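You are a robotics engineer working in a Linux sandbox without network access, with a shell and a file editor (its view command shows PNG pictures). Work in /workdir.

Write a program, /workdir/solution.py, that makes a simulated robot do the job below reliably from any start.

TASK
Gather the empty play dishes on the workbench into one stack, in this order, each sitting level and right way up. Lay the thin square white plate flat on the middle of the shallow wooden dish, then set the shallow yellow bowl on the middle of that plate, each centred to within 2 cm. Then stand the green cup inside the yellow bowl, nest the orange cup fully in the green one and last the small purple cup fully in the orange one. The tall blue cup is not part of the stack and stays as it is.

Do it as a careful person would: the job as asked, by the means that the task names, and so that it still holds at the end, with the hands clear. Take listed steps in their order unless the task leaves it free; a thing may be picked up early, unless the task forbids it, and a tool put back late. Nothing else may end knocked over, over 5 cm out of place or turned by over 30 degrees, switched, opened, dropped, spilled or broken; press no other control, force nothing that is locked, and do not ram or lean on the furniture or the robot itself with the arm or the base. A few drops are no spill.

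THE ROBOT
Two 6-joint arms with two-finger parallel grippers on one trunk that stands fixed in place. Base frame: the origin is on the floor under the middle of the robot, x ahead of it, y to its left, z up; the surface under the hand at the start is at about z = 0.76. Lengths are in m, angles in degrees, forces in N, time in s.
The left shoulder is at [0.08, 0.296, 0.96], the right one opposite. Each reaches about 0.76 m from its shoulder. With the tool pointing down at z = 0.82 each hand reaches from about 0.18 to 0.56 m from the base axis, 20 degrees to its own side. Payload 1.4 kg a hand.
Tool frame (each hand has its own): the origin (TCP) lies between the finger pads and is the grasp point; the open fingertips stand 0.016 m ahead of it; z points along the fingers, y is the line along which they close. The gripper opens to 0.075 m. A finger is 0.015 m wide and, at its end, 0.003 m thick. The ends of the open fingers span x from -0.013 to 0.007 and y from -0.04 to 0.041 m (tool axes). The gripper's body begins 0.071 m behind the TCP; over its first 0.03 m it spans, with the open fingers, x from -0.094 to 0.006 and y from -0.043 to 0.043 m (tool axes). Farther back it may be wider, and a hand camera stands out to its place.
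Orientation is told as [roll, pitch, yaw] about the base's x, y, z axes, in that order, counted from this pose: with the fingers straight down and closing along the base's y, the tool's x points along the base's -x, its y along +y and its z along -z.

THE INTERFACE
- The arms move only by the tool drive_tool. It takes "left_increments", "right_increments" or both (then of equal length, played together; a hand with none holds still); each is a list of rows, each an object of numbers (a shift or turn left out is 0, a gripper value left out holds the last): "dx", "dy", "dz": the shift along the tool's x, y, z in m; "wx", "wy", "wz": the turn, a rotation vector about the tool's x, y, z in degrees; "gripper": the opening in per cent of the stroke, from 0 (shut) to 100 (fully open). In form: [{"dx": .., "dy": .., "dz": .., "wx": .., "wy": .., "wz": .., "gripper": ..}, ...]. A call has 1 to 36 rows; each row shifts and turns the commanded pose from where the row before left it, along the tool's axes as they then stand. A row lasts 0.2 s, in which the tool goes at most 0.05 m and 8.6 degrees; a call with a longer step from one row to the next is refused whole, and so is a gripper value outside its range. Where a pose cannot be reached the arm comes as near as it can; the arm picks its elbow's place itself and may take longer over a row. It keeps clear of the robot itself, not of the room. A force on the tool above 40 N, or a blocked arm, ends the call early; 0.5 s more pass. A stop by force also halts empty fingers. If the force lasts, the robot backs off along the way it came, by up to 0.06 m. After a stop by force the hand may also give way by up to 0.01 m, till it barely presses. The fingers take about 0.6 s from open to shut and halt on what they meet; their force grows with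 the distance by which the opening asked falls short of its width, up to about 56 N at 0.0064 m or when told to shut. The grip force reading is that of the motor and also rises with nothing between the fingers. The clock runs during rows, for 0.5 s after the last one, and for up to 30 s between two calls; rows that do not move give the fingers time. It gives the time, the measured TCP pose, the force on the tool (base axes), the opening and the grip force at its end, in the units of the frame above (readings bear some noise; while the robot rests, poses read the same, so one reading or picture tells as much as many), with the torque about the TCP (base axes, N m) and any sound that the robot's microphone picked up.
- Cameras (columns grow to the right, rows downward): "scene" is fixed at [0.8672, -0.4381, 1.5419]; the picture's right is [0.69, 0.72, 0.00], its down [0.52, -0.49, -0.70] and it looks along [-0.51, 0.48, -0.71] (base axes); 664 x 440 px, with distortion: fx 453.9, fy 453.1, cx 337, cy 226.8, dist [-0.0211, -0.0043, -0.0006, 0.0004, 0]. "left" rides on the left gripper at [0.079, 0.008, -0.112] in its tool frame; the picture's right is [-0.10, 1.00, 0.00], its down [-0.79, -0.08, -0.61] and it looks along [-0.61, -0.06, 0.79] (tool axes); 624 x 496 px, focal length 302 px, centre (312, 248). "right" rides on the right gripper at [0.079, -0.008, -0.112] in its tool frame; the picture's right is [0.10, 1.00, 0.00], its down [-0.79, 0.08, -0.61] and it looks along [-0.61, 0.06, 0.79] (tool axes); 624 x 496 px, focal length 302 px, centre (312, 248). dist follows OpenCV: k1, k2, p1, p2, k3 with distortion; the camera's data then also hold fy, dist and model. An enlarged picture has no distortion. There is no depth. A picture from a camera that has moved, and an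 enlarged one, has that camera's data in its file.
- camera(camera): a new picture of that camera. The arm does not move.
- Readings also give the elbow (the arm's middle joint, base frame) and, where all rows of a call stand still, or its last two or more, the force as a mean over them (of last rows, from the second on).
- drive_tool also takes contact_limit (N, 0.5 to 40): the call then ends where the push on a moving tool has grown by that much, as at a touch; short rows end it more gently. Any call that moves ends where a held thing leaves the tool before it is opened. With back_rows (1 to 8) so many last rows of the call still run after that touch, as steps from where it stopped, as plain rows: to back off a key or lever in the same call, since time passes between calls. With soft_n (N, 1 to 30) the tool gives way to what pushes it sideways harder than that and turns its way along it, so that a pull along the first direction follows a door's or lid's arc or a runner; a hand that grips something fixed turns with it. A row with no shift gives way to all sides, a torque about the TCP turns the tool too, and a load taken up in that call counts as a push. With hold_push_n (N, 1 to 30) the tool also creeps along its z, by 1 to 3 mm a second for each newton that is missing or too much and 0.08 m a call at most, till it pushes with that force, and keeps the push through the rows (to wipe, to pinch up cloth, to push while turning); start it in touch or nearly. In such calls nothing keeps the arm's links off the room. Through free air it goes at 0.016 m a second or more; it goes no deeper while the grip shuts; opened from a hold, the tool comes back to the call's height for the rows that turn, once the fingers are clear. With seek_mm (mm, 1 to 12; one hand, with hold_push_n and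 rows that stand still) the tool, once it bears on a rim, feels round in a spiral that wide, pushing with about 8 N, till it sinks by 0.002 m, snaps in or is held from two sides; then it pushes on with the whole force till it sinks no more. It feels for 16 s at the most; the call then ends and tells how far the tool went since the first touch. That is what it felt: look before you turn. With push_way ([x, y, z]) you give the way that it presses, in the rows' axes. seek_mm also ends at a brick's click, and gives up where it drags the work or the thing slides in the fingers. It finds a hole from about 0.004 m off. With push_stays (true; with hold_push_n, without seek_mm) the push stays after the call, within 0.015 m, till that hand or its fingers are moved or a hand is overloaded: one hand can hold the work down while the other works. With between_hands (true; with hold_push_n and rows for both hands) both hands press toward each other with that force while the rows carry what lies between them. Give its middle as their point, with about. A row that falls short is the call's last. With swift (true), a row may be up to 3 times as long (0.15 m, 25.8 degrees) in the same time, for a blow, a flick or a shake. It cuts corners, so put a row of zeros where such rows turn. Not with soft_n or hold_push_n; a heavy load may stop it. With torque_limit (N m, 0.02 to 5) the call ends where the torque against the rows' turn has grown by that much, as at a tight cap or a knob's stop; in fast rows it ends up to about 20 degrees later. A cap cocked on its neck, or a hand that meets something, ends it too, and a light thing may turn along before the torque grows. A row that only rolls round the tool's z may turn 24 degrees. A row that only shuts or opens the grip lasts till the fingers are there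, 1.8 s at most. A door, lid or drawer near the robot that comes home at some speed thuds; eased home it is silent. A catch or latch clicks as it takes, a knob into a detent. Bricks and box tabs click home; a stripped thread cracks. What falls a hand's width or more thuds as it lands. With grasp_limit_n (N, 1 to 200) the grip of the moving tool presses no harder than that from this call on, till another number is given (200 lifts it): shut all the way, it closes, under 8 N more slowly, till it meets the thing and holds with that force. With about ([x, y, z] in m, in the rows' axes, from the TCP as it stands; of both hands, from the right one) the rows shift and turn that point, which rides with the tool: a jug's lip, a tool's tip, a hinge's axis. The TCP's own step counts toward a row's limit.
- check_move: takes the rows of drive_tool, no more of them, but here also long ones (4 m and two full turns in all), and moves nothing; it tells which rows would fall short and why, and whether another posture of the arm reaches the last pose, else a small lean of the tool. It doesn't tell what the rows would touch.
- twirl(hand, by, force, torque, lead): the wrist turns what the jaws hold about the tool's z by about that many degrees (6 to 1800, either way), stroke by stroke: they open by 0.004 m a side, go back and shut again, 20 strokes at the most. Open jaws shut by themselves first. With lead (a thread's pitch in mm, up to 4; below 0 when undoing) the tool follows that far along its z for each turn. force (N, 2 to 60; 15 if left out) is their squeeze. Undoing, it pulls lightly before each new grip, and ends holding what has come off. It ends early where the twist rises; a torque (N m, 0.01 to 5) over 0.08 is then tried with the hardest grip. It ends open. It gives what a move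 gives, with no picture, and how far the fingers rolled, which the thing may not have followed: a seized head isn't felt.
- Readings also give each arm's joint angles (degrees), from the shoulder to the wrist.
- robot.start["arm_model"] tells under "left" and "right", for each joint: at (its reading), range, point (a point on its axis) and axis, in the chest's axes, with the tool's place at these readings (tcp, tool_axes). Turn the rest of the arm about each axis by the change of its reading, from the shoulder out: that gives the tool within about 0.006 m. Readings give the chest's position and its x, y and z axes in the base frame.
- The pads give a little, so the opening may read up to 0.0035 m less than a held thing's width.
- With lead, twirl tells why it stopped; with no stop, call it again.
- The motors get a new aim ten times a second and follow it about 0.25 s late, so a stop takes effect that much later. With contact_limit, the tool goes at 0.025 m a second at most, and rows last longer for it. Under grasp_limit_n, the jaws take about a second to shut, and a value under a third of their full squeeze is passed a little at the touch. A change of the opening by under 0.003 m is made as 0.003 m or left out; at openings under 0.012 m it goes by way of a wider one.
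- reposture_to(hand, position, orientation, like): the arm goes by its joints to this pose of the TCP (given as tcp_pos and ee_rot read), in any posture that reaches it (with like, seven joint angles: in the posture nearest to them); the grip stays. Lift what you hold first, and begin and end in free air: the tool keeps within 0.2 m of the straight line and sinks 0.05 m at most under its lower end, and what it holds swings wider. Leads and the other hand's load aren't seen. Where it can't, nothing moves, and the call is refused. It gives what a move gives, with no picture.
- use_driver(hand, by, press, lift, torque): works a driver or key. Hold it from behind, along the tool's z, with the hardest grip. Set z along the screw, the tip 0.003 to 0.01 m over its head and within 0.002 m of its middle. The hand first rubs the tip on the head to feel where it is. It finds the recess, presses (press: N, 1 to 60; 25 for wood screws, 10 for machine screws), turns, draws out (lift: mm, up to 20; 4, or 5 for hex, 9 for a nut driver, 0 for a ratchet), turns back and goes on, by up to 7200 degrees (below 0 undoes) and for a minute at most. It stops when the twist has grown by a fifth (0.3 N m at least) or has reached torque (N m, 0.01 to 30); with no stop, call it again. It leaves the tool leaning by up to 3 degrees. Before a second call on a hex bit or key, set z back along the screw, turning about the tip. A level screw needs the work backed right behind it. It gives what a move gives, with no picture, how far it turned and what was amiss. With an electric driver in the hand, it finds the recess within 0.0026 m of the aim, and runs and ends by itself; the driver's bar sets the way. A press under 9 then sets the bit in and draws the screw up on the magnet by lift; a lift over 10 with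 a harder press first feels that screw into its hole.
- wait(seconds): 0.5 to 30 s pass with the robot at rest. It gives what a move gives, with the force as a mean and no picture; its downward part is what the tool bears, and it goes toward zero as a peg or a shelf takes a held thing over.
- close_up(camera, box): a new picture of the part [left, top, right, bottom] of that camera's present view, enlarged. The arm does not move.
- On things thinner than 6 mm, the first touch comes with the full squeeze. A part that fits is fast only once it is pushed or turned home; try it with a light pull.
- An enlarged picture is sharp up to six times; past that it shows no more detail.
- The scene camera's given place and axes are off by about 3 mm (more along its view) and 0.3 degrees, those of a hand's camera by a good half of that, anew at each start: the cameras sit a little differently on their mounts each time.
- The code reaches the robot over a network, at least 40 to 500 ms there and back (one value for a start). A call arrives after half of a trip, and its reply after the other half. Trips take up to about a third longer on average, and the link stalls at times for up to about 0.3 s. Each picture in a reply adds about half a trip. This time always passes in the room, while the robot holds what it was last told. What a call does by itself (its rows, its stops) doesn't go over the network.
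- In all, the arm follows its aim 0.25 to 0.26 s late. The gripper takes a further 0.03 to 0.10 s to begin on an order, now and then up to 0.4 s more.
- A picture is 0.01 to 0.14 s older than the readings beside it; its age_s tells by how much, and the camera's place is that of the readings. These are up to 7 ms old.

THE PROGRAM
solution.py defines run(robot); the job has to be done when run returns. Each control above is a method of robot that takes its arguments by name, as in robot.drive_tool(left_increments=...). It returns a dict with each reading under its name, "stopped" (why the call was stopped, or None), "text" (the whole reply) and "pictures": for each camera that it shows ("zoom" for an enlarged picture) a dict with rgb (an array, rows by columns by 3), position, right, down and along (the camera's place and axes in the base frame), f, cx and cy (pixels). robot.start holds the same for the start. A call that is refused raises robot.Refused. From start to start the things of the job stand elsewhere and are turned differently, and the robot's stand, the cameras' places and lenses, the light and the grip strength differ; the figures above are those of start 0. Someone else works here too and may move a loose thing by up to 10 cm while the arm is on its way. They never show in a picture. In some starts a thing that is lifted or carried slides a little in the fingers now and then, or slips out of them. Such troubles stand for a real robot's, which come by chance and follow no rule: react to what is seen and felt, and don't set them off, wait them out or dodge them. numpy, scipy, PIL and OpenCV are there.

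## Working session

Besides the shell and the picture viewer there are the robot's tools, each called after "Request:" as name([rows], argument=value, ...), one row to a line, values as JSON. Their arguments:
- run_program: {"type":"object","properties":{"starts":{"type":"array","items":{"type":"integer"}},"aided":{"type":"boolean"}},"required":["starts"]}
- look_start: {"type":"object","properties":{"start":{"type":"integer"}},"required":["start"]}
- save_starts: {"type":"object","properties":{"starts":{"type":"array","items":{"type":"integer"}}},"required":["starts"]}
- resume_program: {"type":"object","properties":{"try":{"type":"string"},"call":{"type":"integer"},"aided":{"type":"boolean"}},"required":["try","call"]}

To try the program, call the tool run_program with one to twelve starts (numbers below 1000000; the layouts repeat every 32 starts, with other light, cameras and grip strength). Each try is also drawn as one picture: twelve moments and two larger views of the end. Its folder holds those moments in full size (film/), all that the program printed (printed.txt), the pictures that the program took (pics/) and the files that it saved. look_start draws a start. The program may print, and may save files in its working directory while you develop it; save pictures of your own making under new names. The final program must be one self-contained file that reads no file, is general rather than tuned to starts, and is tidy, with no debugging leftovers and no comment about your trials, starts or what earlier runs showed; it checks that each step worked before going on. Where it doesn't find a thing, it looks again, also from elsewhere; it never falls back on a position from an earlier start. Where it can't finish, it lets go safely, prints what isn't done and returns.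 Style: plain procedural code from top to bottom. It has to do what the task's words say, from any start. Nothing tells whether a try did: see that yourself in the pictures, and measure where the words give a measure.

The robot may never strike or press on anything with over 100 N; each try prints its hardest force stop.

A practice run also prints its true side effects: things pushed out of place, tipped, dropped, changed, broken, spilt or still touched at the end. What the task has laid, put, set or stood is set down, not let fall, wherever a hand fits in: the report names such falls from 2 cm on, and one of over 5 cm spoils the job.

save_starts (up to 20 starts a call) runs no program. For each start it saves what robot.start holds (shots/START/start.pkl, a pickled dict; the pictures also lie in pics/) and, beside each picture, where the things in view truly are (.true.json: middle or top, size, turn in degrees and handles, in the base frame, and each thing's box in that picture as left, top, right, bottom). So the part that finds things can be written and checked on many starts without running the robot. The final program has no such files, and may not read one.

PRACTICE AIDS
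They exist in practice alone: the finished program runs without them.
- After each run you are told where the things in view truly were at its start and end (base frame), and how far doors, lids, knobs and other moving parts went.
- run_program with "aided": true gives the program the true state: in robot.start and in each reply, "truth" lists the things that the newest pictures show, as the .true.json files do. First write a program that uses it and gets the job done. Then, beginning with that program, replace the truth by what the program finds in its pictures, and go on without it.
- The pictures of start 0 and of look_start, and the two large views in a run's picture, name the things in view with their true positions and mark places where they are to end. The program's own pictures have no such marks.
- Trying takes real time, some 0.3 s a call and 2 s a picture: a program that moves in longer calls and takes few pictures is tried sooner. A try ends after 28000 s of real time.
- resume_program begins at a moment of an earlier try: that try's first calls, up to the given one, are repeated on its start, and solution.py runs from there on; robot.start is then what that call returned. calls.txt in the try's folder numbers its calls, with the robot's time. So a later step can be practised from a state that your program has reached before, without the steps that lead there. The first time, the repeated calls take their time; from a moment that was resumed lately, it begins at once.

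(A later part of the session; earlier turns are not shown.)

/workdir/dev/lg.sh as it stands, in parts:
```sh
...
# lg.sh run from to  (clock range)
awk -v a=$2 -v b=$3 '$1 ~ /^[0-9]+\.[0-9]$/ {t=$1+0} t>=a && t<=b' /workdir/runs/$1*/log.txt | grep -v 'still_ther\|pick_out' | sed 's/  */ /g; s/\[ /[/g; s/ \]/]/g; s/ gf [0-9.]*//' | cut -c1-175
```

```bash
cd /workdir/dev; sed -n 368,426p ../runs/044_start105/log.txt | grep -v 'still_ther\|pick_out' | sed 's/  */ /g; s/\[ /[/g; s/ \]/]/g; s/ gf [0-9.]*//' | cut -c1-175; echo; sed -n 342,394p ../runs/044_start104/log.txt | grep -v 'still_ther\|pick_out' | sed 's/  */ /g; s/\[ /[/g; s/ \]/]/g; s/ gf [0-9.]*//' | cut -c1-175
```

```text
SEAT pl 9/10mm 0.0/0d | bo 6/5mm 0.0/0d | gr 1/1mm 4.6/4d | or 0/0mm 4.6/4d z0
 353.3 pinch_vessel:travel l rows 36 at [494.6 96. 923.8] miss [29.1 85.8 25.2] F [-3.1 0.5 0.8] open 29.7 q [-24 27 87 34 -14 33] 
 355.4 pinch_vessel:travel l rows 7 at [462.8 9.8 898.6] miss [-2.7 -0.4 -0.] F [-3.6 2.2 0.8] open 29.7 q [-34 31 87 29 -15 38] 
 v068 sight green a 0.62 s 0.64 dp [-7.2 -7.8 7.3] dr [-1.2 3.4 17.8] | true [525. -21. 806.] tilt 4 err [-9.6 -7.3 8.9]
 v068 sight green a 0.72 s 0.57 dp [-6.9 -8.6 7.7] dr [-1.3 2. 0.] | true [525. -21. 806.] tilt 4 err [-9.4 -7.7 9.3]
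 v068 sight green a 0.62 s 0.61 dp [-7.2 -8. 7.9] dr [-1.2 2.2 1.5] | true [525. -21. 806.] tilt 4 err [-9.7 -7.2 9.5]
 v068 sight green a 0.61 s 0.60 dp [-6.5 -8.8 7.3] dr [-1.8 3.2 19.6] | true [525. -21. 806.] tilt 4 err [-9.1 -8. 8.9]
 v068 sight green a 0.73 s 0.57 dp [-7.1 -8.5 7.8] dr [-1.4 2. -0.] | true [525. -21. 806.] tilt 4 err [-9.6 -7.6 9.4]
 error left [-0.6 14. -11.] [2.6 2.7 1.]
 358.4 pinch_vessel:reach l rows 5 at [484.1 -26.9 863.7] miss [1.3 -0.4 0.2] F [0.4 0.6 -0.3] open 29.7 q [-37 42 75 29 -16 35] 
 v069 sight green a 0.65 s 0.66 dp [-0.7 -1. -0.1] dr [-0.3 0.5 1.4] | true [525. -21. 806.] tilt 4 err [-4. -0.8 1.5]
 error left [-0.4 14.8 -11.2] [2.8 2.3 1.]
 360.7 pinch_vessel:reach l rows 5 at [483.1 -26.7 836.3] miss [0.2 -0.3 0.8] F [0. 0.2 1.9] open 29.7 q [-37 44 79 24 -16 35] 
 v070 sight green a 0.71 s 0.60 dp [-0.2 -0.3 0.2] dr [-0.4 -0.4 -2.3] | true [525. -21. 806.] tilt 4 err [-3.9 0.2 1.7]
 error left [0. 14.5 -11.2] [3.4 2.6 1.]
 367.9 pinch_vessel:grip l rows 5 at [487.4 -27.7 837.7] miss [4.6 -1.3 2.1] F [-3.3 2.4 1.5] open 7.4 q [-37 44 78 23 -15 36] 
 v071 check_hold green a 0.71 s 0.51 dp [1.5 -6.7 7.6] dr [-7.3 -4.5 -4.3] | true [531. -29. 809.] tilt 13 err [-10.1 5.4 5.5]
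 v071 check_hold green a 0.69 s 0.53 dp [-0.4 -11.1 8.8] dr [-15.8 -4.3 12.9] | true [531. -29. 809.] tilt 13 err [-13.6 8.3 7.4]
 v071 check_hold green a 0.72 s 0.51 dp [2.4 -1.9 6.] dr [-2.5 0.9 18.] | true [531. -29. 809.] tilt 13 err [-7.6 3.1 4.3]
 v071 check_hold green a 0.60 s 0.53 dp [-3.3 -13.7 9.4] dr [-22.1 -6.3 8.7] | true [531. -29. 809.] tilt 13 err [-18.2 12.5 9.7]
 v071 check_hold green a 0.46 s 0.55 dp [1.7 0. 4.] dr [-1.9 -4.6 0.3] | true [531. -29. 809.] tilt 13 err [-8.2 2.2 2.2]
 v071 check_hold green a 0.42 s 0.74 dp [-7.4 -14. 8.7] dr [-29.1 -8. -8.2] | true [531. -29. 809.] tilt 13 err [-25. 19.6 12.7]
 v071 check_hold green a 0.43 s 0.38 dp [4.6 2.9 -1.1] dr [11.6 12.2 18.1] | true [531. -29. 809.] tilt 13 err [0.5 -6.7 2.]
 v071 sight bowl a 0.80 s 0.76 dp [6.4 -8.5 -0.2] dr [-0.2 -0.5 5.5] | true [532. -31. 788.] tilt 0 err [-3.5 0.8 0.3]
 error left [-5.7 22.7 -10.7] [3.6 3.1 1.]
 373.8 ease_into_bowl:reach l rows 17 at [485.9 -28.1 837.1] miss [-3.9 1. -2.4] F [-7.4 6.8 -1.1] open 7.4 q [-39 62 40 57 -11 36] 
 375.2 ease_into_bowl:reach l rows 3 at [489.5 -29.4 838.] miss [-0.3 -0.3 -1.5] F [0.4 1.4 -1.] open 7.4 q [-39 63 40 57 -10 36] 
 376.3 ease_into_bowl:reach l rows 2 at [489.6 -29.2 837.8] miss [-0.2 -0.1 -1.7] F [6.8 -4.8 0.2] open 7.4 q [-39 62 41 56 -10 36] 
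 377.5 ease_into_bowl:reach l rows 2 at [488.9 -28.5 842.3] miss [-0.9 0.6 2.8] F [-3.5 2.3 -2.5] open 7.4 q [-39 62 40 57 -10 36] 
 378.8 ease_into_bowl:reach l rows 3 at [490. -28.8 836.9] miss [0.2 0.3 -2.6] F [-8.1 6.3 -1.6] open 7.4 q [-39 62 40 56 -10 36] 
 v072 check_hold green a 0.87 s 0.43 dp [2.3 0.4 -3.3] dr [1.6 -0.2 2.] | true [533. -31. 806.] tilt 1 err [-8.4 9.1 -0.4]
 v072 check_hold green a 0.64 s 0.50 dp [-0.1 0.1 -0.3] dr [-0.1 0.2 0.] | true [533. -31. 806.] tilt 1 err [-10.5 9.7 2.6]
 v072 sight bowl a 0.82 s 0.59 dp [4.1 -0.9 -3.6] dr [0. 0.5 -0.4] | true [534. -31. 788.] tilt 0 err [-7.5 8.3 -3.1]
 error left [-10.4 23.6 -7.4] [3.5 2.6 1.]
 381.2 ease_into_bowl:reach l rows 4 at [488.3 -28.1 841.6] miss [0.6 -0.2 1.5] F [7.1 -6.4 0.1] open 7.4 q [-38 62 41 55 -11 36] 
 382.4 ease_into_bowl:reach l rows 2 at [487.5 -27.6 843.4] miss [-0.2 0.3 3.3] F [-4.3 2.9 -1.2] open 7.4 q [-38 62 41 55 -12 36] 
 383.7 ease_into_bowl:reach l rows 3 at [488.6 -28.8 840.1] miss [0.9 -0.9 0.] F [4.3 -4.2 4.9] open 7.4 q [-38 62 41 55 -12 36] 
 384.9 ease_into_bowl:reach l rows 2 at [488.1 -28.5 840.3] miss [0.4 -0.6 0.2] F [-6.8 5.7 -0.8] open 7.4 q [-38 62 41 55 -12 36] 
 386.2 straighten_cups:let_go l rows 2 at [487.9 -28. 839.4] miss [0.2 -0.1 -0.7] F [-8.1 5. -0.6] open 30.4 q [-38 63 40 56 -12 36] 
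 388.1 straighten_cups:let_go l rows 6 at [486.6 -26.7 880.8] miss [-1.3 1.3 1.4] F [-10.4 7.5 -1.5] open 30.4 q [-38 64 29 66 -12 36] 
 396.1 park:travel l rows 36 at [390.6 474.5 1050.5] miss [104.2 -51.9 -18.2] F [3.6 0.5 2.4] open 30.4 q [25 13 73 71 -5 5] 
 399.1 park:travel l rows 11 at [284.1 524.3 1067.7] miss [-2.3 -2.1 -1.] F [2.5 1.2 2.8] open 30.4 q [43 -1 85 72 -3 -3] 
 v074 measure green a 0.95 s 0.72 dp [-1. -0. 2.5] dr [-0.2 0.5 5.5] | true [535. -34. 807.] tilt 1 err [-4.1 -0.4 3.]
 v074 measure green a 0.95 s 0.72 dp [-0.9 -0. 2.6] dr [-0.2 0.5 5.5] | true [535. -34. 807.] tilt 1 err [-4.1 -0.4 3.1]
 v074 measure green a 0.95 s 0.72 dp [-1. -0. 2.5] dr [-0.2 0.5 5.5] | true [535. -34. 807.] tilt 1 err [-4.1 -0.4 3.]
 v074 measure green a 0.95 s 0.72 dp [-1. -0. 2.5] dr [-0.2 0.5 5.5] | true [535. -34. 807.] tilt 1 err [-4.1 -0.4 3.]
 v074 measure orange a 0.96 s 0.73 dp [-1.3 -1.8 5.9] dr [3. 3. -10.1] | true [533. -35. 809.] tilt 1 err [-2.2 -1.1 6.4]
 v074 measure orange a 0.49 s 0.63 dp [-1.5 -1.8 -2.4] dr [-12.1 -7.9 1.7] | true [533. -35. 809.] tilt 1 err [-7.9 5.9 -3.4]
 v074 measure orange a 0.96 s 0.73 dp [-1.3 -1.8 5.9] dr [3. 3. -10.1] | true [533. -35. 809.] tilt 1 err [-2.2 -1.1 6.5]
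 v074 measure orange a 0.96 s 0.73 dp [-1.3 -1.7 5.9] dr [2.5 3.8 12.3] | true [533. -35. 809.] tilt 1 err [-2.2 -1.1 6.4]
SEAT pl 9/10mm 0.0/0d | bo 21/21mm 0.0/0d | gr 1/1mm 2.1/1d | or 1/2mm 2.1/1d z0

SEAT pl 11/9mm 0.0/0d | bo 5/5mm 0.0/0d | gr 1/1mm 5.2/5d | or 0/1mm 5.2/5d z0
 344.2 pinch_vessel:travel l rows 36 at [501.4 264.2 940.] miss [15.9 165.3 42.2] F [-2.6 2.2 0.3] open 29.5 q [-5 27 84 44 12 -27] 
 347.2 pinch_vessel:travel l rows 11 at [485. 101.2 896.7] miss [-0.5 2.3 -1.1] F [-2.2 1.9 0.4] open 29.5 q [-25 33 85 38 13 -34] 
 v057 sight green a 0.83 s 0.66 dp [1.3 2.2 3.] dr [-1.2 -0.7 20.6] | true [542. 66. 807.] tilt 5 err [-3.1 -3.5 3.6]
 v057 sight green a 0.82 s 0.64 dp [1.4 2.2 2.9] dr [-1.2 -0.7 20.8] | true [542. 66. 807.] tilt 5 err [-3. -3.5 3.5]
 v057 sight green a 0.78 s 0.67 dp [0.5 2.5 2.8] dr [0.7 -0.6 3.6] | true [542. 66. 807.] tilt 5 err [-3.6 -3.3 3.4]
 v057 sight green a 0.83 s 0.67 dp [1.1 2.3 3.] dr [-1.2 -0.6 20.8] | true [542. 66. 807.] tilt 5 err [-3.2 -3.5 3.5]
 v057 sight green a 0.81 s 0.64 dp [1.1 2.3 2.9] dr [-1.2 -0.6 20.8] | true [542. 66. 807.] tilt 5 err [-3.2 -3.5 3.5]
 error left [-9.6 -13.5 11.2] [-3.6 -4.3 -0.7]
 350.3 pinch_vessel:reach l rows 5 at [525.7 97.5 862.7] miss [-0.8 -0.8 -0.2] F [-5.3 1.6 1.1] open 29.5 q [-24 43 77 35 14 -31] 
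 v058 sight green a 0.89 s 0.66 dp [1.7 0.5 -0.8] dr [-0.4 0.1 4.2] | true [542. 66. 807.] tilt 5 err [-2. -4.8 -0.2]
 error left [-11.3 -14.1 12.1] [-3.6 -4.3 -0.7]
 352.6 pinch_vessel:reach l rows 5 at [525.9 98.8 834.4] miss [-0.5 0.5 -0.6] F [-2. 0.9 1.5] open 29.5 q [-23 45 79 30 13 -31] 
 v059 sight green a 0.90 s 0.54 dp [-1.2 -0.8 -0.3] dr [-0.6 0.6 0.9] | true [542. 66. 807.] tilt 5 err [-4.7 -5.8 0.3]
 error left [-10.7 -13.8 12.6] [-3. -4.8 -0.7]
 359.9 pinch_vessel:grip l rows 5 at [527.9 98. 833.4] miss [1.5 -0.4 -1.5] F [-0.3 0.4 0.9] open 7.3 q [-23 45 80 29 13 -31] 
 v060 check_hold green a 1.00 s 0.28 dp [1.2 1.9 -1.] dr [-1.4 1.1 0.2] | true [545. 69. 806.] tilt 5 err [-4.9 -5.7 0.6]
 v060 sight bowl a 0.86 s 0.76 dp [3.5 2.2 -0.3] dr [0.5 -1.3 2.3] | true [546. 68. 788.] tilt 0 err [-3.3 -5.9 0.2]
 error left [-12.7 -15.4 12.9] [-3.6 -3.6 -0.6]
 362.8 ease_into_bowl:reach l rows 7 at [528.4 96. 841.] miss [-0.9 2.8 0.1] F [-10.3 6.2 -0.4] open 7.3 q [-24 49 70 39 16 -31] 
 364.2 ease_into_bowl:reach l rows 3 at [529.5 93.1 842.] miss [0.2 -0.1 1.1] F [3.3 -1.1 -0.8] open 7.3 q [-24 49 70 39 16 -31] 
 v061 check_hold green a 0.80 s 0.50 dp [0.2 0.6 0.1] dr [0.4 -0.6 22.3] | true [548. 70. 809.] tilt 1 err [-8.5 -9.6 3.6]
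 v061 check_hold green a 0.81 s 0.49 dp [6.6 1.7 -0.5] dr [3.1 -7.8 22.3] | true [548. 70. 809.] tilt 1 err [-9.1 -9.5 3.7]
 v061 check_hold green a 0.78 s 0.50 dp [-5.7 -0.5 -0.3] dr [-0.6 6.6 0.6] | true [548. 70. 809.] tilt 1 err [-7.5 -9.6 3.7]
 v061 check_hold green a 0.48 s 0.61 dp [5.2 3. 5.8] dr [3.1 4.8 -7.4] | true [548. 70. 809.] tilt 1 err [-6.9 -10.7 9.5]
 v061 check_hold green a 0.33 s 0.54 dp [-4.8 -2.3 -1.1] dr [-6.1 0.6 7.5] | true [548. 70. 809.] tilt 1 err [-6.6 -9.1 3.4]
 v061 check_hold green a 0.43 s 0.64 dp [4.4 5.2 -1.3] dr [11.4 11.3 7.] | true [548. 70. 809.] tilt 1 err [-8.7 -9.4 1.7]
 v061 check_hold green a 0.43 s 0.51 dp [0.7 -1. -0.9] dr [-3.5 -5.1 -2.8] | true [548. 70. 809.] tilt 1 err [-0.3 -6.9 3.6]
 v061 check_hold green a 0.80 s 0.49 dp [-0.1 0.1 -0.2] dr [0.1 -0.2 -0.] | true [548. 70. 809.] tilt 1 err [-8.5 -9.9 3.3]
 v061 sight bowl a 0.74 s 0.76 dp [-1. 1. 2.5] dr [0. 0.6 0.9] | true [548. 71. 788.] tilt 0 err [-9.1 -9.9 3.]
 error left [-12.5 -16.4 10.3] [-3.6 -4.2 -0.6]
 367.2 ease_into_bowl:reach l rows 2 at [530.2 92.8 838.9] miss [0.6 -0.3 0.8] F [-1.8 0.4 0.5] open 7.3 q [-24 49 70 39 15 -31] 
 368.6 straighten_cups:let_go l rows 2 at [530.1 92.5 838.7] miss [0.5 -0.6 0.6] F [-2.4 1.8 0.5] open 30.3 q [-24 49 70 39 15 -31] 
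 370.5 straighten_cups:let_go l rows 6 at [530.1 91. 876.2] miss [0. -1.5 -2.5] F [-0.2 0.3 -3.2] open 30.3 q [-24 47 65 46 15 -31] 
 378.5 park:travel l rows 36 at [314.3 578.2 1036.8] miss [171.5 -31. -32.] F [2. 1.2 0.5] open 30.3 q [45 14 80 60 9 -10] 
 382.0 park:travel l rows 14 at [144. 608.8 1072.6] miss [1.2 -0.4 3.8] F [2. 3. 1.5] open 30.3 q [71 1 87 65 6 -2] 
 v063 measure green a 0.92 s 0.56 dp [-1.1 0.5 -0.1] dr [4.7 4.3 21.9] | true [543. 79. 806.] tilt 7 err [-3.3 -6.1 1.2]
 v063 measure green a 0.91 s 0.56 dp [-1.3 0.7 0.1] dr [4.7 4.3 22.3] | true [543. 79. 806.] tilt 7 err [-3.4 -5.9 1.4]
 v063 measure green a 0.91 s 0.56 dp [-1.1 0.5 -0.1] dr [4.7 4.3 21.8] | true [543. 79. 806.] tilt 7 err [-3.3 -6.1 1.2]
 v063 measure green a 0.92 s 0.56 dp [-1.1 0.5 -0.1] dr [4.7 4.3 21.8] | true [543. 79. 806.] tilt 7 err [-3.3 -6.1 1.2]
 v063 measure orange a 0.99 s 0.54 dp [0. 1.3 0.5] dr [5.5 9.9 8.1] | true [544. 80. 808.] tilt 7 err [-4.1 -5.5 2.2]
 v063 measure orange a 0.99 s 0.54 dp [0. 1.3 0.5] dr [5.5 9.9 8.1] | true [544. 80. 808.] tilt 7 err [-4.1 -5.5 2.2]
 v063 measure orange a 1.00 s 0.54 dp [0. 1.2 0.5] dr [5.5 9.9 7.9] | true [544. 80. 808.] tilt 7 err [-4.1 -5.5 2.1]
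 v063 measure orange a 0.99 s 0.54 dp [0. 1.3 0.5] dr [5.5 9.9 8.1] | true [544. 80. 808.] tilt 7 err [-4.1 -5.5 2.2]
SEAT pl 11/9mm 0.0/0d | bo 14/14mm 0.0/0d | gr 1/1mm 6.0/7d | or 1/1mm 6.0/7d z-0
```

```bash
cd /workdir/dev; sed -n 184,317p ../runs/044_start221/log.txt | grep -v 'still_ther\|pick_out\|measure' | sed 's/  */ /g; s/\[ /[/g; s/ \]/]/g; s/ gf [0-9.]*//' | cut -c1-175
```

```text
SEAT pl 6/8mm 0.0/0d | bo 2/3mm 0.0/0d
 205.2 pinch_vessel:travel r rows 33 at [480.2 -215. 859.] miss [-3.4 1.3 -4.4] F [0.5 -0.7 1.2] open 30.4 q [-3 38 89 51 52 -81] 
 v039 sight green a 0.89 s 1.00 dp [-5. -6.2 2.9] dr [1.1 -0.1 -3.6] | true [446. -160. 790.] tilt 0 err [0.9 4.3 2.9]
 v039 sight green a 0.89 s 1.00 dp [-5.3 -6.5 3.] dr [1.1 -0. 0.8] | true [446. -160. 790.] tilt 0 err [0.7 4. 3.]
 v039 sight green a 0.89 s 1.00 dp [-5.3 -6.5 3.] dr [1.1 -0. 0.8] | true [446. -160. 790.] tilt 0 err [0.7 4. 3.]
 v039 sight green a 0.89 s 1.00 dp [-5. -6.1 2.9] dr [1.1 -0.1 -3.8] | true [446. -160. 790.] tilt 0 err [0.9 4.4 2.9]
 v039 sight green a 0.89 s 1.00 dp [-5.3 -6.5 3.] dr [1.1 0. 0.7] | true [446. -160. 790.] tilt 0 err [0.7 4. 3.]
 error right [5.2 8.1 -1.9] [-1.1 0.1 0.]
 207.8 pinch_vessel:reach r rows 5 at [488.8 -156.4 845.] miss [-0. 0.9 -0.3] F [4. -1.3 -1.1] open 30.4 q [4 37 94 37 52 -70] 
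 v040 sight green a 0.88 s 0.89 dp [0.5 -0.2 0.2] dr [-0.5 -0.6 -1.8] | true [446. -160. 790.] tilt 0 err [6.2 11.2 0.2]
 error right [5.6 7.5 -2.5] [-0.6 0.7 0.]
 209.7 pinch_vessel:reach r rows 5 at [489.4 -157. 818.9] miss [0.5 0.3 1.5] F [0.3 -0.8 1.4] open 30.4 q [4 40 96 32 52 -70] 
 v041 sight green a 0.95 s 0.93 dp [-0.3 -0.1 -0.7] dr [0.4 0.9 17.1] | true [446. -160. 790.] tilt 0 err [6.2 10.8 -0.7]
 error right [4.9 7.9 -1.1] [-0.9 -0.3 -0.]
 211.0 pinch_vessel:reach r rows 2 at [488.1 -157.4 815.9] miss [-0.8 -0.1 -1.5] F [-5.9 0.3 1.] open 30.4 q [4 41 96 32 52 -70] 
 211.9 pinch_vessel:reach r rows 2 at [487.6 -157.4 816.] miss [-1.3 -0.1 -1.4] F [-3.2 0.2 -0.4] open 30.4 q [4 41 96 32 52 -70] 
 212.9 pinch_vessel:reach r rows 2 at [489. -157.8 817.9] miss [0.1 -0.5 0.5] F [-3.7 1.2 0.5] open 30.4 q [4 41 95 33 52 -70] 
 214.6 pinch_vessel:grip r rows 5 at [489.3 -157.5 818.7] miss [0.4 -0.2 1.3] F [-4.6 -0.4 0.4] open 4.4 q [4 41 94 34 52 -71] 
 216.2 take_vessel:drive r rows 5 at [488.4 -156.9 843.3] miss [-0.9 0.6 -0.4] F [1.3 0.3 -1.6] open 4.4 q [4 38 93 38 52 -70] 
 v042 check_hold green a 0.99 s 0.87 dp [-1.1 1.2 2.6] dr [0.3 2.6 -4.6] | true [445. -156. 816.] tilt 3 err [6.5 8.6 1.1]
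 223.1 stack_vessel:travel r rows 30 at [550.3 2.7 885.7] miss [1.5 -0.6 -0.1] F [-0.3 -0.1 1.8] open 4.4 q [37 39 85 9 -25 24] 
 v043 check_hold green a 0.94 s 0.85 dp [0.1 0.2 0.5] dr [0.3 -0.2 -1.] | true [545. 33. 862.] tilt 1 err [7.6 6.4 -4.]
 v043 check_hold green a 0.92 s 0.85 dp [0. 0.1 0.5] dr [0.1 -0.1 -0.1] | true [545. 33. 862.] tilt 1 err [7.6 6.4 -4.]
 v043 sight bowl a 0.96 s 0.88 dp [4.8 -2.8 -3.] dr [-1.5 0.5 15.9] | true [629. -48. 789.] tilt 0 err [8.3 6.7 -3.5]
 v043 sight bowl a 0.96 s 0.80 dp [4.2 -2.7 -2.8] dr [-1.5 0.6 16.4] | true [629. -48. 789.] tilt 0 err [7.8 6.8 -3.3]
 v043 sight bowl a 0.96 s 1.00 dp [5.4 -2.8 -3.2] dr [-1.5 0.4 15.6] | true [629. -48. 789.] tilt 0 err [8.9 6.6 -3.7]
 v043 sight bowl a 0.96 s 0.90 dp [5.1 -2.8 -3.1] dr [-1.5 0.5 15.4] | true [629. -48. 789.] tilt 0 err [8.6 6.7 -3.6]
 v043 sight bowl a 0.96 s 0.80 dp [4.2 -2.7 -2.8] dr [-1.5 0.6 16.4] | true [629. -48. 789.] tilt 0 err [7.8 6.8 -3.3]
 error right [-0.9 7.4 2.9] [0.7 -0.5 -0.]
 227.5 stack_vessel:travel r rows 12 at [630. -75.7 882.7] miss [-0. 0.3 2.3] F [0.2 0.2 1.7] open 4.4 q [24 48 73 9 -16 14] 
 v044 check_hold green a 0.96 s 0.87 dp [-0.1 0.8 -0.3] dr [0.2 0. -0.2] | true [630. -43. 854.] tilt 1 err [2.5 5. 1.2]
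 v044 check_hold green a 0.95 s 0.86 dp [-0.2 0.5 -0.2] dr [-0. 0. -0.] | true [630. -43. 854.] tilt 1 err [2.4 4.8 1.3]
 v044 sight bowl a 0.96 s 0.40 dp [-1.6 -3.9 0.9] dr [-0. 0.3 2.9] | true [629. -48. 789.] tilt 0 err [1.9 5. 0.4]
 error right [0.1 11.3 2.] [0.7 -0.8 -0.]
 229.4 stack_vessel:reach r rows 3 at [629.9 -77.2 870.8] miss [-0.3 -0.7 -3.7] F [-3.2 -0.3 0.4] open 4.4 q [24 48 74 8 -15 14] 
 230.3 stack_vessel:reach r rows 2 at [628.4 -77.1 870.6] miss [-1.8 -0.6 -3.9] F [-0.1 -0.2 -2.1] open 4.4 q [24 48 74 9 -16 14] 
 231.3 stack_vessel:reach r rows 2 at [630.7 -76.3 875.4] miss [0.5 0.2 0.9] F [-0.1 0.1 -2.8] open 4.4 q [24 48 74 9 -15 14] 
 v045 check_hold green a 0.95 s 0.86 dp [0.1 0.3 0.1] dr [0.4 -0. 21.8] | true [629. -48. 846.] tilt 0 err [3.9 9.2 2.]
 v045 check_hold green a 0.92 s 0.86 dp [0. 0.1 0.1] dr [0.1 0. 0.] | true [629. -48. 846.] tilt 0 err [3.8 9.2 2.1]
 v045 sight bowl a 0.94 s 0.58 dp [0.2 0.2 1.] dr [-0. 0.1 -0.] | true [629. -48. 789.] tilt 0 err [3.6 9.1 0.5]
 error right [-0.3 11.1 1.] [0.7 -0.9 -0.]
 233.5 stack_vessel:reach r rows 5 at [631.8 -76.7 847.7] miss [1.6 -0.2 3.7] F [0.1 -0.3 2.] open 4.4 q [24 50 75 5 -16 14] 
 234.5 stack_vessel:reach r rows 2 at [629.9 -75.7 844.4] miss [-0.3 0.8 0.4] F [-1.4 -0.5 1.4] open 4.4 q [24 50 76 4 -15 14] 
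 v046 check_hold green a 0.91 s 0.48 dp [-0.3 -0.1 0.9] dr [0.3 0.5 0.5] | true [629. -48. 817.] tilt 0 err [2.9 9.5 0.8]
 v046 check_hold green a 0.87 s 0.48 dp [-0. 0. 0.6] dr [0.2 0. 0.] | true [629. -48. 817.] tilt 0 err [3. 9.7 0.6]
 v046 sight bowl a 0.89 s 0.82 dp [1.2 1.7 -1.8] dr [0.1 -0.3 2.5] | true [629. -48. 789.] tilt 0 err [4.5 10.6 -2.3]
 error right [-1. 9.6 2.9] [0.6 -0.6 -0.]
 236.6 ease_into_bowl:reach r rows 4 at [630.7 -76. 839.7] miss [0.4 0.3 1.1] F [0.1 0.9 1.9] open 4.4 q [24 51 77 2 -16 14] 
 237.6 ease_into_bowl:reach r rows 2 at [629.7 -76.1 838.2] miss [-0.6 0.2 -0.4] F [-0.1 -0.8 1.1] open 4.4 q [24 51 77 2 -16 14] 
 v047 check_hold green a 0.55 s 0.52 dp [3.3 -0.2 -0.9] dr [0.1 -4.9 13.5] | true [631. -49. 809.] tilt 1 err [1.4 9.5 1.2]
 v047 check_hold green a 0.80 s 0.44 dp [1.6 -2.3 -3.6] dr [-1.5 0.7 14.2] | true [631. -49. 809.] tilt 1 err [-0.6 9.4 -0.8]
 v047 check_hold green a 0.53 s 0.51 dp [-3.1 -0.1 -0.9] dr [-0.8 2.9 13.6] | true [631. -49. 809.] tilt 1 err [2.3 9.7 1.1]
 v047 check_hold green a 0.36 s 0.44 dp [0.1 -1.1 2.1] dr [-2.1 1. -1.1] | true [631. -49. 809.] tilt 1 err [-4.5 9.5 5.9]
 v047 check_hold green a 0.49 s 0.53 dp [-6.8 3.1 -3.8] dr [1.9 7.5 1.8] | true [631. -49. 809.] tilt 1 err [3.9 12.3 -1.1]
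 v047 check_hold green a 0.32 s 0.42 dp [0.7 -1.1 -0.5] dr [-0.1 -0.2 3.] | true [631. -49. 809.] tilt 1 err [-7.8 9.2 5.6]
 v047 check_hold green a 0.46 s 0.53 dp [-7.6 6.2 -9.8] dr [4.8 9. 5.1] | true [631. -49. 809.] tilt 1 err [7.6 13.5 -5.7]
 v047 check_hold green a 0.38 s 0.44 dp [-0. 0. 0.3] dr [-0. -0.2 0.] | true [631. -49. 809.] tilt 1 err [0.6 10.1 2.4]
 v047 sight bowl a 0.90 s 0.81 dp [0.8 1.9 0.1] dr [0. -0.1 -1.4] | true [630. -48. 789.] tilt 0 err [3.2 10.8 -0.4]
 error right [-1.7 7.7 2.8] [0.6 -0.5 -0.]
 242.2 ease_into_bowl:reach r rows 12 at [627.6 -77.2 833.9] miss [0.1 0.4 -1.6] F [5.1 1.6 -1.7] open 4.4 q [24 49 89 -17 -16 14] 
 243.2 ease_into_bowl:reach r rows 2 at [627.8 -77.5 834.1] miss [0.3 0.1 -1.4] F [4.8 2.3 -1.1] open 4.4 q [24 49 89 -17 -16 14] 
 244.2 ease_into_bowl:reach r rows 2 at [626.8 -78. 834.4] miss [-0.7 -0.4 -1.1] F [4.7 1.6 -1.6] open 4.4 q [24 49 89 -17 -16 14] 
 245.2 ease_into_bowl:reach r rows 2 at [626.8 -77.2 835.7] miss [-0.7 0.4 0.2] F [3.8 1.2 -1.8] open 4.4 q [24 49 89 -17 -15 14] 
 246.3 stack_vessel:let_go r rows 2 at [626.7 -76.9 836.] miss [-0.8 0.7 0.5] F [0.3 0.2 -2.] open 30.4 q [24 49 89 -17 -15 14] 
 248.1 stack_vessel:let_go r rows 6 at [628.2 -76.5 876.9] miss [1.5 0.4 0.9] F [1.2 0.3 -1.5] open 30.4 q [24 44 88 -11 -15 14] 
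 255.9 park:travel r rows 36 at [380.7 -513.1 1046.] miss [94.3 13.3 -22.7] F [-1.8 2.8 -3.8] open 30.4 q [-33 8 85 56 -3 2] 
 258.3 park:travel r rows 9 at [285. -525.2 1073.4] miss [-1.4 1.2 4.7] F [1.7 0. -1.5] open 30.4 q [-45 1 84 70 0 -1] 
SEAT pl 6/8mm 0.0/0d | bo 7/8mm 0.0/0d | gr 2/2mm 6.7/7d
 268.5 pinch_vessel:travel r rows 36 at [573.6 -148.6 920.2] miss [14.9 -83.8 48.3] F [-2.6 -1.2 0.3] open 30.4 q [11 28 97 5 21 -23] 
 270.9 pinch_vessel:travel r rows 9 at [557.6 -64.6 871.2] miss [-1.1 0.2 -0.7] F [0.8 -0.4 2.] open 30.4 q [19 35 102 -10 24 -26] 
 v050 sight green a 0.96 s 0.66 dp [-2.6 4. 0.5] dr [2.1 -0. 0.8] | true [633. -47. 806.] tilt 7 err [0.6 13. 2.2]
 v050 sight green a 0.97 s 0.64 dp [-2.6 4. 0.5] dr [2.1 -0. 0.8] | true [633. -47. 806.] tilt 7 err [0.6 12.9 2.2]
 v050 sight green a 0.96 s 0.65 dp [-2.6 4. 0.5] dr [2.1 -0. 0.8] | true [633. -47. 806.] tilt 7 err [0.6 12.9 2.2]
 v050 sight green a 0.95 s 0.67 dp [-2.6 4. 0.5] dr [2.1 -0. 0.8] | true [633. -47. 806.] tilt 7 err [0.7 13. 2.2]
 v050 sight green a 0.97 s 0.64 dp [-2.6 4. 0.5] dr [2.1 -0. 0.9] | true [633. -47. 806.] tilt 7 err [0.6 12.9 2.2]
 error right [0.8 7.6 3.5] [-1.6 -0.5 -0.2]
 273.7 pinch_vessel:reach r rows 6 at [601.5 -20.4 859.6] miss [0.3 -2.7 -0.3] F [-3.9 -1.2 0.9] open 30.4 q [22 46 86 -8 22 -23] 
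 v051 sight green a 0.87 s 0.64 dp [1.5 0.1 2.2] dr [-0.7 -0.3 6.3] | true [633. -47. 806.] tilt 7 err [4.7 10.2 3.9]
 error right [-0.6 7.4 1.4] [-1.6 -0.4 -0.2]
 275.6 pinch_vessel:reach r rows 5 at [600.8 -17.8 832.8] miss [-0.3 -0. 0.9] F [0.8 0.1 2.] open 30.4 q [22 50 86 -11 22 -23] 
 v052 sight green a 0.90 s 0.47 dp [-0.7 0.4 -0.] dr [-0.7 0.1 7.9] | true [633. -47. 806.] tilt 7 err [2.8 10.4 1.7]
 error right [-0.2 7.2 1.1] [-1.7 -0.8 -0.3]
 277.7 pinch_vessel:grip r rows 5 at [600.9 -16.3 832.5] miss [-0.3 1.5 0.7] F [0.5 0. 2.5] open 4.4 q [23 50 86 -12 23 -23] 
 v053 check_hold green a 0.89 s 0.39 dp [-0.3 3.1 -0.1] dr [-2.7 -0.5 8.] | true [635. -42. 806.] tilt 7 err [0.8 9.1 1.6]
 v053 sight bowl a 0.96 s 0.80 dp [2.6 4.2 0.2] dr [-1.7 -0.7 5.1] | true [637. -41. 788.] tilt 0 err [3.5 9.4 0.7]
 error right [-2. 1.1 1.8] [-0. 0. -0.3]
 280.6 ease_into_bowl:reach r rows 9 at [605.6 -20.7 837.6] miss [-0.8 -0.8 -2.8] F [-5.8 -1.9 0.6] open 4.2 q [22 53 74 3 23 -22] 
 281.7 ease_into_bowl:reach r rows 3 at [607.5 -19.9 842.] miss [1.1 -0. 1.6] F [3.4 2.5 -3.3] open 4.2 q [22 53 74 4 24 -22] 
 282.7 ease_into_bowl:reach r rows 2 at [607. -18. 841.] miss [0.6 1.9 0.6] F [5.6 1.4 -1.1] open 4.2 q [22 53 74 3 24 -22] 
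 283.7 ease_into_bowl:reach r rows 2 at [606.4 -21.2 838.1] miss [-0. -1.3 -2.3] F [3. 1.1 -1.9] open 4.2 q [22 53 75 3 23 -23] 
 284.7 ease_into_bowl:reach r rows 2 at [605.4 -20.4 838.8] miss [-1. -0.5 -1.6] F [-1.7 -0.4 -2.1] open 4.2 q [22 53 75 3 23 -22] 
 v054 check_hold green a 0.90 s 0.45 dp [2.3 1.3 -0.3] dr [0.1 -0.9 9.3] | true [637. -39. 807.] tilt 0 err [1.8 3.2 2.5]
 v054 check_hold green a 0.89 s 0.45 dp [0.1 -0.1 0.2] dr [-0. -0.1 0.] | true [637. -39. 807.] tilt 0 err [0. 2. 3.]
 v054 sight bowl a 0.93 s 0.81 dp [2.1 0.9 1.2] dr [0.3 -0.1 16.3] | true [638. -39. 788.] tilt 0 err [2.2 3.3 1.7]
 error right [-4. 0.7 0.6] [-0.4 0.1 -0.3]
 286.5 ease_into_bowl:reach r rows 3 at [607.5 -18.9 841.1] miss [1. 0.9 3.8] F [-2. -0.2 1.7] open 4.2 q [22 53 74 3 24 -22] 
 287.7 ease_into_bowl:reach r rows 3 at [607.1 -19.2 838.9] miss [0.6 0.6 1.6] F [-1.4 -0.4 2.4] open 4.2 q [22 53 74 3 24 -22] 
 288.7 ease_into_bowl:reach r rows 2 at [606.9 -20. 837.1] miss [0.4 -0.2 -0.2] F [-0.6 0.5 0.9] open 4.2 q [22 53 74 3 24 -22] 
 289.8 straighten_cups:let_go r rows 2 at [606.8 -19.7 836.9] miss [0.3 0.1 -0.4] F [-2.1 0.1 1.] open 30.4 q [22 53 74 3 24 -22] 
 291.6 straighten_cups:let_go r rows 6 at [604.5 -20.8 871.7] miss [-2.3 -1.1 -5.2] F [-0.3 -0.9 -1.5] open 30.4 q [22 50 71 9 24 -22] 
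 299.4 park:travel r rows 36 at [410.9 -491.9 1039.6] miss [124.5 34.4 -29.1] F [3. -1. 1.6] open 30.4 q [-30 12 81 57 5 -5] 
 302.2 park:travel r rows 11 at [287.9 -526.1 1072.2] miss [1.5 0.2 3.5] F [2.1 -2. 3.] open 30.4 q [-45 1 84 70 1 0] 
SEAT pl 6/8mm 0.0/0d | bo 16/17mm 0.0/0d | gr 0/1mm 1.8/2d
```

```bash
cd /workdir/dev; cat show.py; cat zoom.py; python3 show.py 044_start221 46 47
```

```text
import sys,pickle,glob
for f in ('p1_head','p2_vision'): exec(open(f'/workdir/dev/{f}.py').read())
def rebuild(run,e):
    pic=dict(e['pic']); pic['rgb']=cv2.imread(f"{run}/v{e['n']:03d}.jpg")[...,::-1].copy()
    v=make_view(pic,e['gain']); v['pos']=e['pos']; v['axes']=e['axes']
    v['free']=np.unpackbits(e['free'])[:v['free'].size].reshape(v['free'].shape).astype(np.float32)
    return v
def draw(v,k,pose,img,others=(),col=None):
    try: P,N,W,w,s=outline(v,k,pose,others)
    except Exception: return
    for (x,y),ww in zip(project(v,P),W):
        cv2.circle(img,(int(x*16),int(y*16)),10,col or ((255,0,255) if ww else (0,255,255)),-1,cv2.LINE_AA,4)
def canvas(v,n):
    img=(np.clip(v['image'],0,1)**0.8*255).astype(np.uint8).copy()
    cs,_=cv2.findContours((v['free']<0.5).astype(np.uint8),cv2.RETR_LIST,cv2.CHAIN_APPROX_SIMPLE); cv2.drawContours(img,cs,-1,(255,60,60),1)
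    cv2.putText(img,str(n),(5,25),0,0.8,(255,255,255),2); return img
def save(tiles,name='/tmp/a.png',cols=3):
    H=max(t.shape[0] for t in tiles); W=max(t.shape[1] for t in tiles)
    tiles=[np.pad(t,((0,H-t.shape[0]),(0,W-t.shape[1]),(0,0))) for t in tiles]
    cols=min(cols,len(tiles)); tiles+=[tiles[0]*0]*(-len(tiles)%cols)
    cv2.imwrite(name,np.vstack([np.hstack(tiles[i:i+cols]) for i in range(0,len(tiles),cols)])[...,::-1])
if __name__=='__main__':
    run=glob.glob(f'/workdir/runs/{sys.argv[1]}*')[0]; log=pickle.load(open(run+'/fits.pkl','rb')); tiles=[]
    for n in map(int,sys.argv[2:]):
        es=[e for e in log if e['n']==n]
        if not es:
            img=cv2.imread(f"{run}/v{n:03d}.jpg")[...,::-1].copy(); cv2.putText(img,str(n),(5,25),0,0.8,(255,255,255),2); tiles.append(img); continue
        v=rebuild(run,es[0]); img=canvas(v,n)
        for k in set(e['kind'] for e in es):
            e=max([e for e in es if e['kind']==k],key=lambda e:e['result'][1]); draw(v,k,e['result'][0],img,e['others'])
        tiles.append(img)
    save(tiles)
import sys,pickle,glob
exec(open('/workdir/dev/show.py').read().split("if __name__")[0])
def zoomed(v,fits,n,k=3,size=(230,200),focus=None):
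    P=np.vstack([project(v,placed(p,corners(kd))) for kd,p,o in (focus or fits)]); c=(P.min(0)+P.max(0))/2
    H,W=v['free'].shape; x0=int(np.clip(c[0]-size[0]/2,0,W-size[0])); y0=int(np.clip(c[1]-size[1]/2,0,H-size[1]))
    img=cv2.resize((np.clip(v['image'],0,1)**0.8*255).astype(np.uint8)[y0:y0+size[1],x0:x0+size[0]],None,fx=k,fy=k,interpolation=cv2.INTER_CUBIC)
    for kd,p,o in fits:
        try: Q,N,Wd,w,s=outline(v,kd,p,o)
        except Exception: continue
        for (x,y),ww in zip((project(v,Q)-[x0,y0]+0.5)*k-0.5,Wd): cv2.circle(img,(int(x*16),int(y*16)),16,(255,0,255) if ww else (0,255,255),-1,cv2.LINE_AA,4)
    cv2.putText(img,str(n),(5,25),0,0.8,(255,255,255),2); return img
if __name__=='__main__':
    tiles=[]
    run=glob.glob(f'/workdir/runs/{sys.argv[1]}*')[0]; log=pickle.load(open(run+'/fits.pkl','rb'))
    for n in map(int,sys.argv[2:]):
        es=[e for e in log if e['n']==n]; v=rebuild(run,es[0]); fits=[]
        for k in set(e['kind'] for e in es):
            e=max([e for e in es if e['kind']==k],key=lambda e:e['result'][1]); fits.append((k,e['result'][0],e['others']))
        tiles.append(zoomed(v,fits,n,size=(220,260)))
    save(tiles)
```

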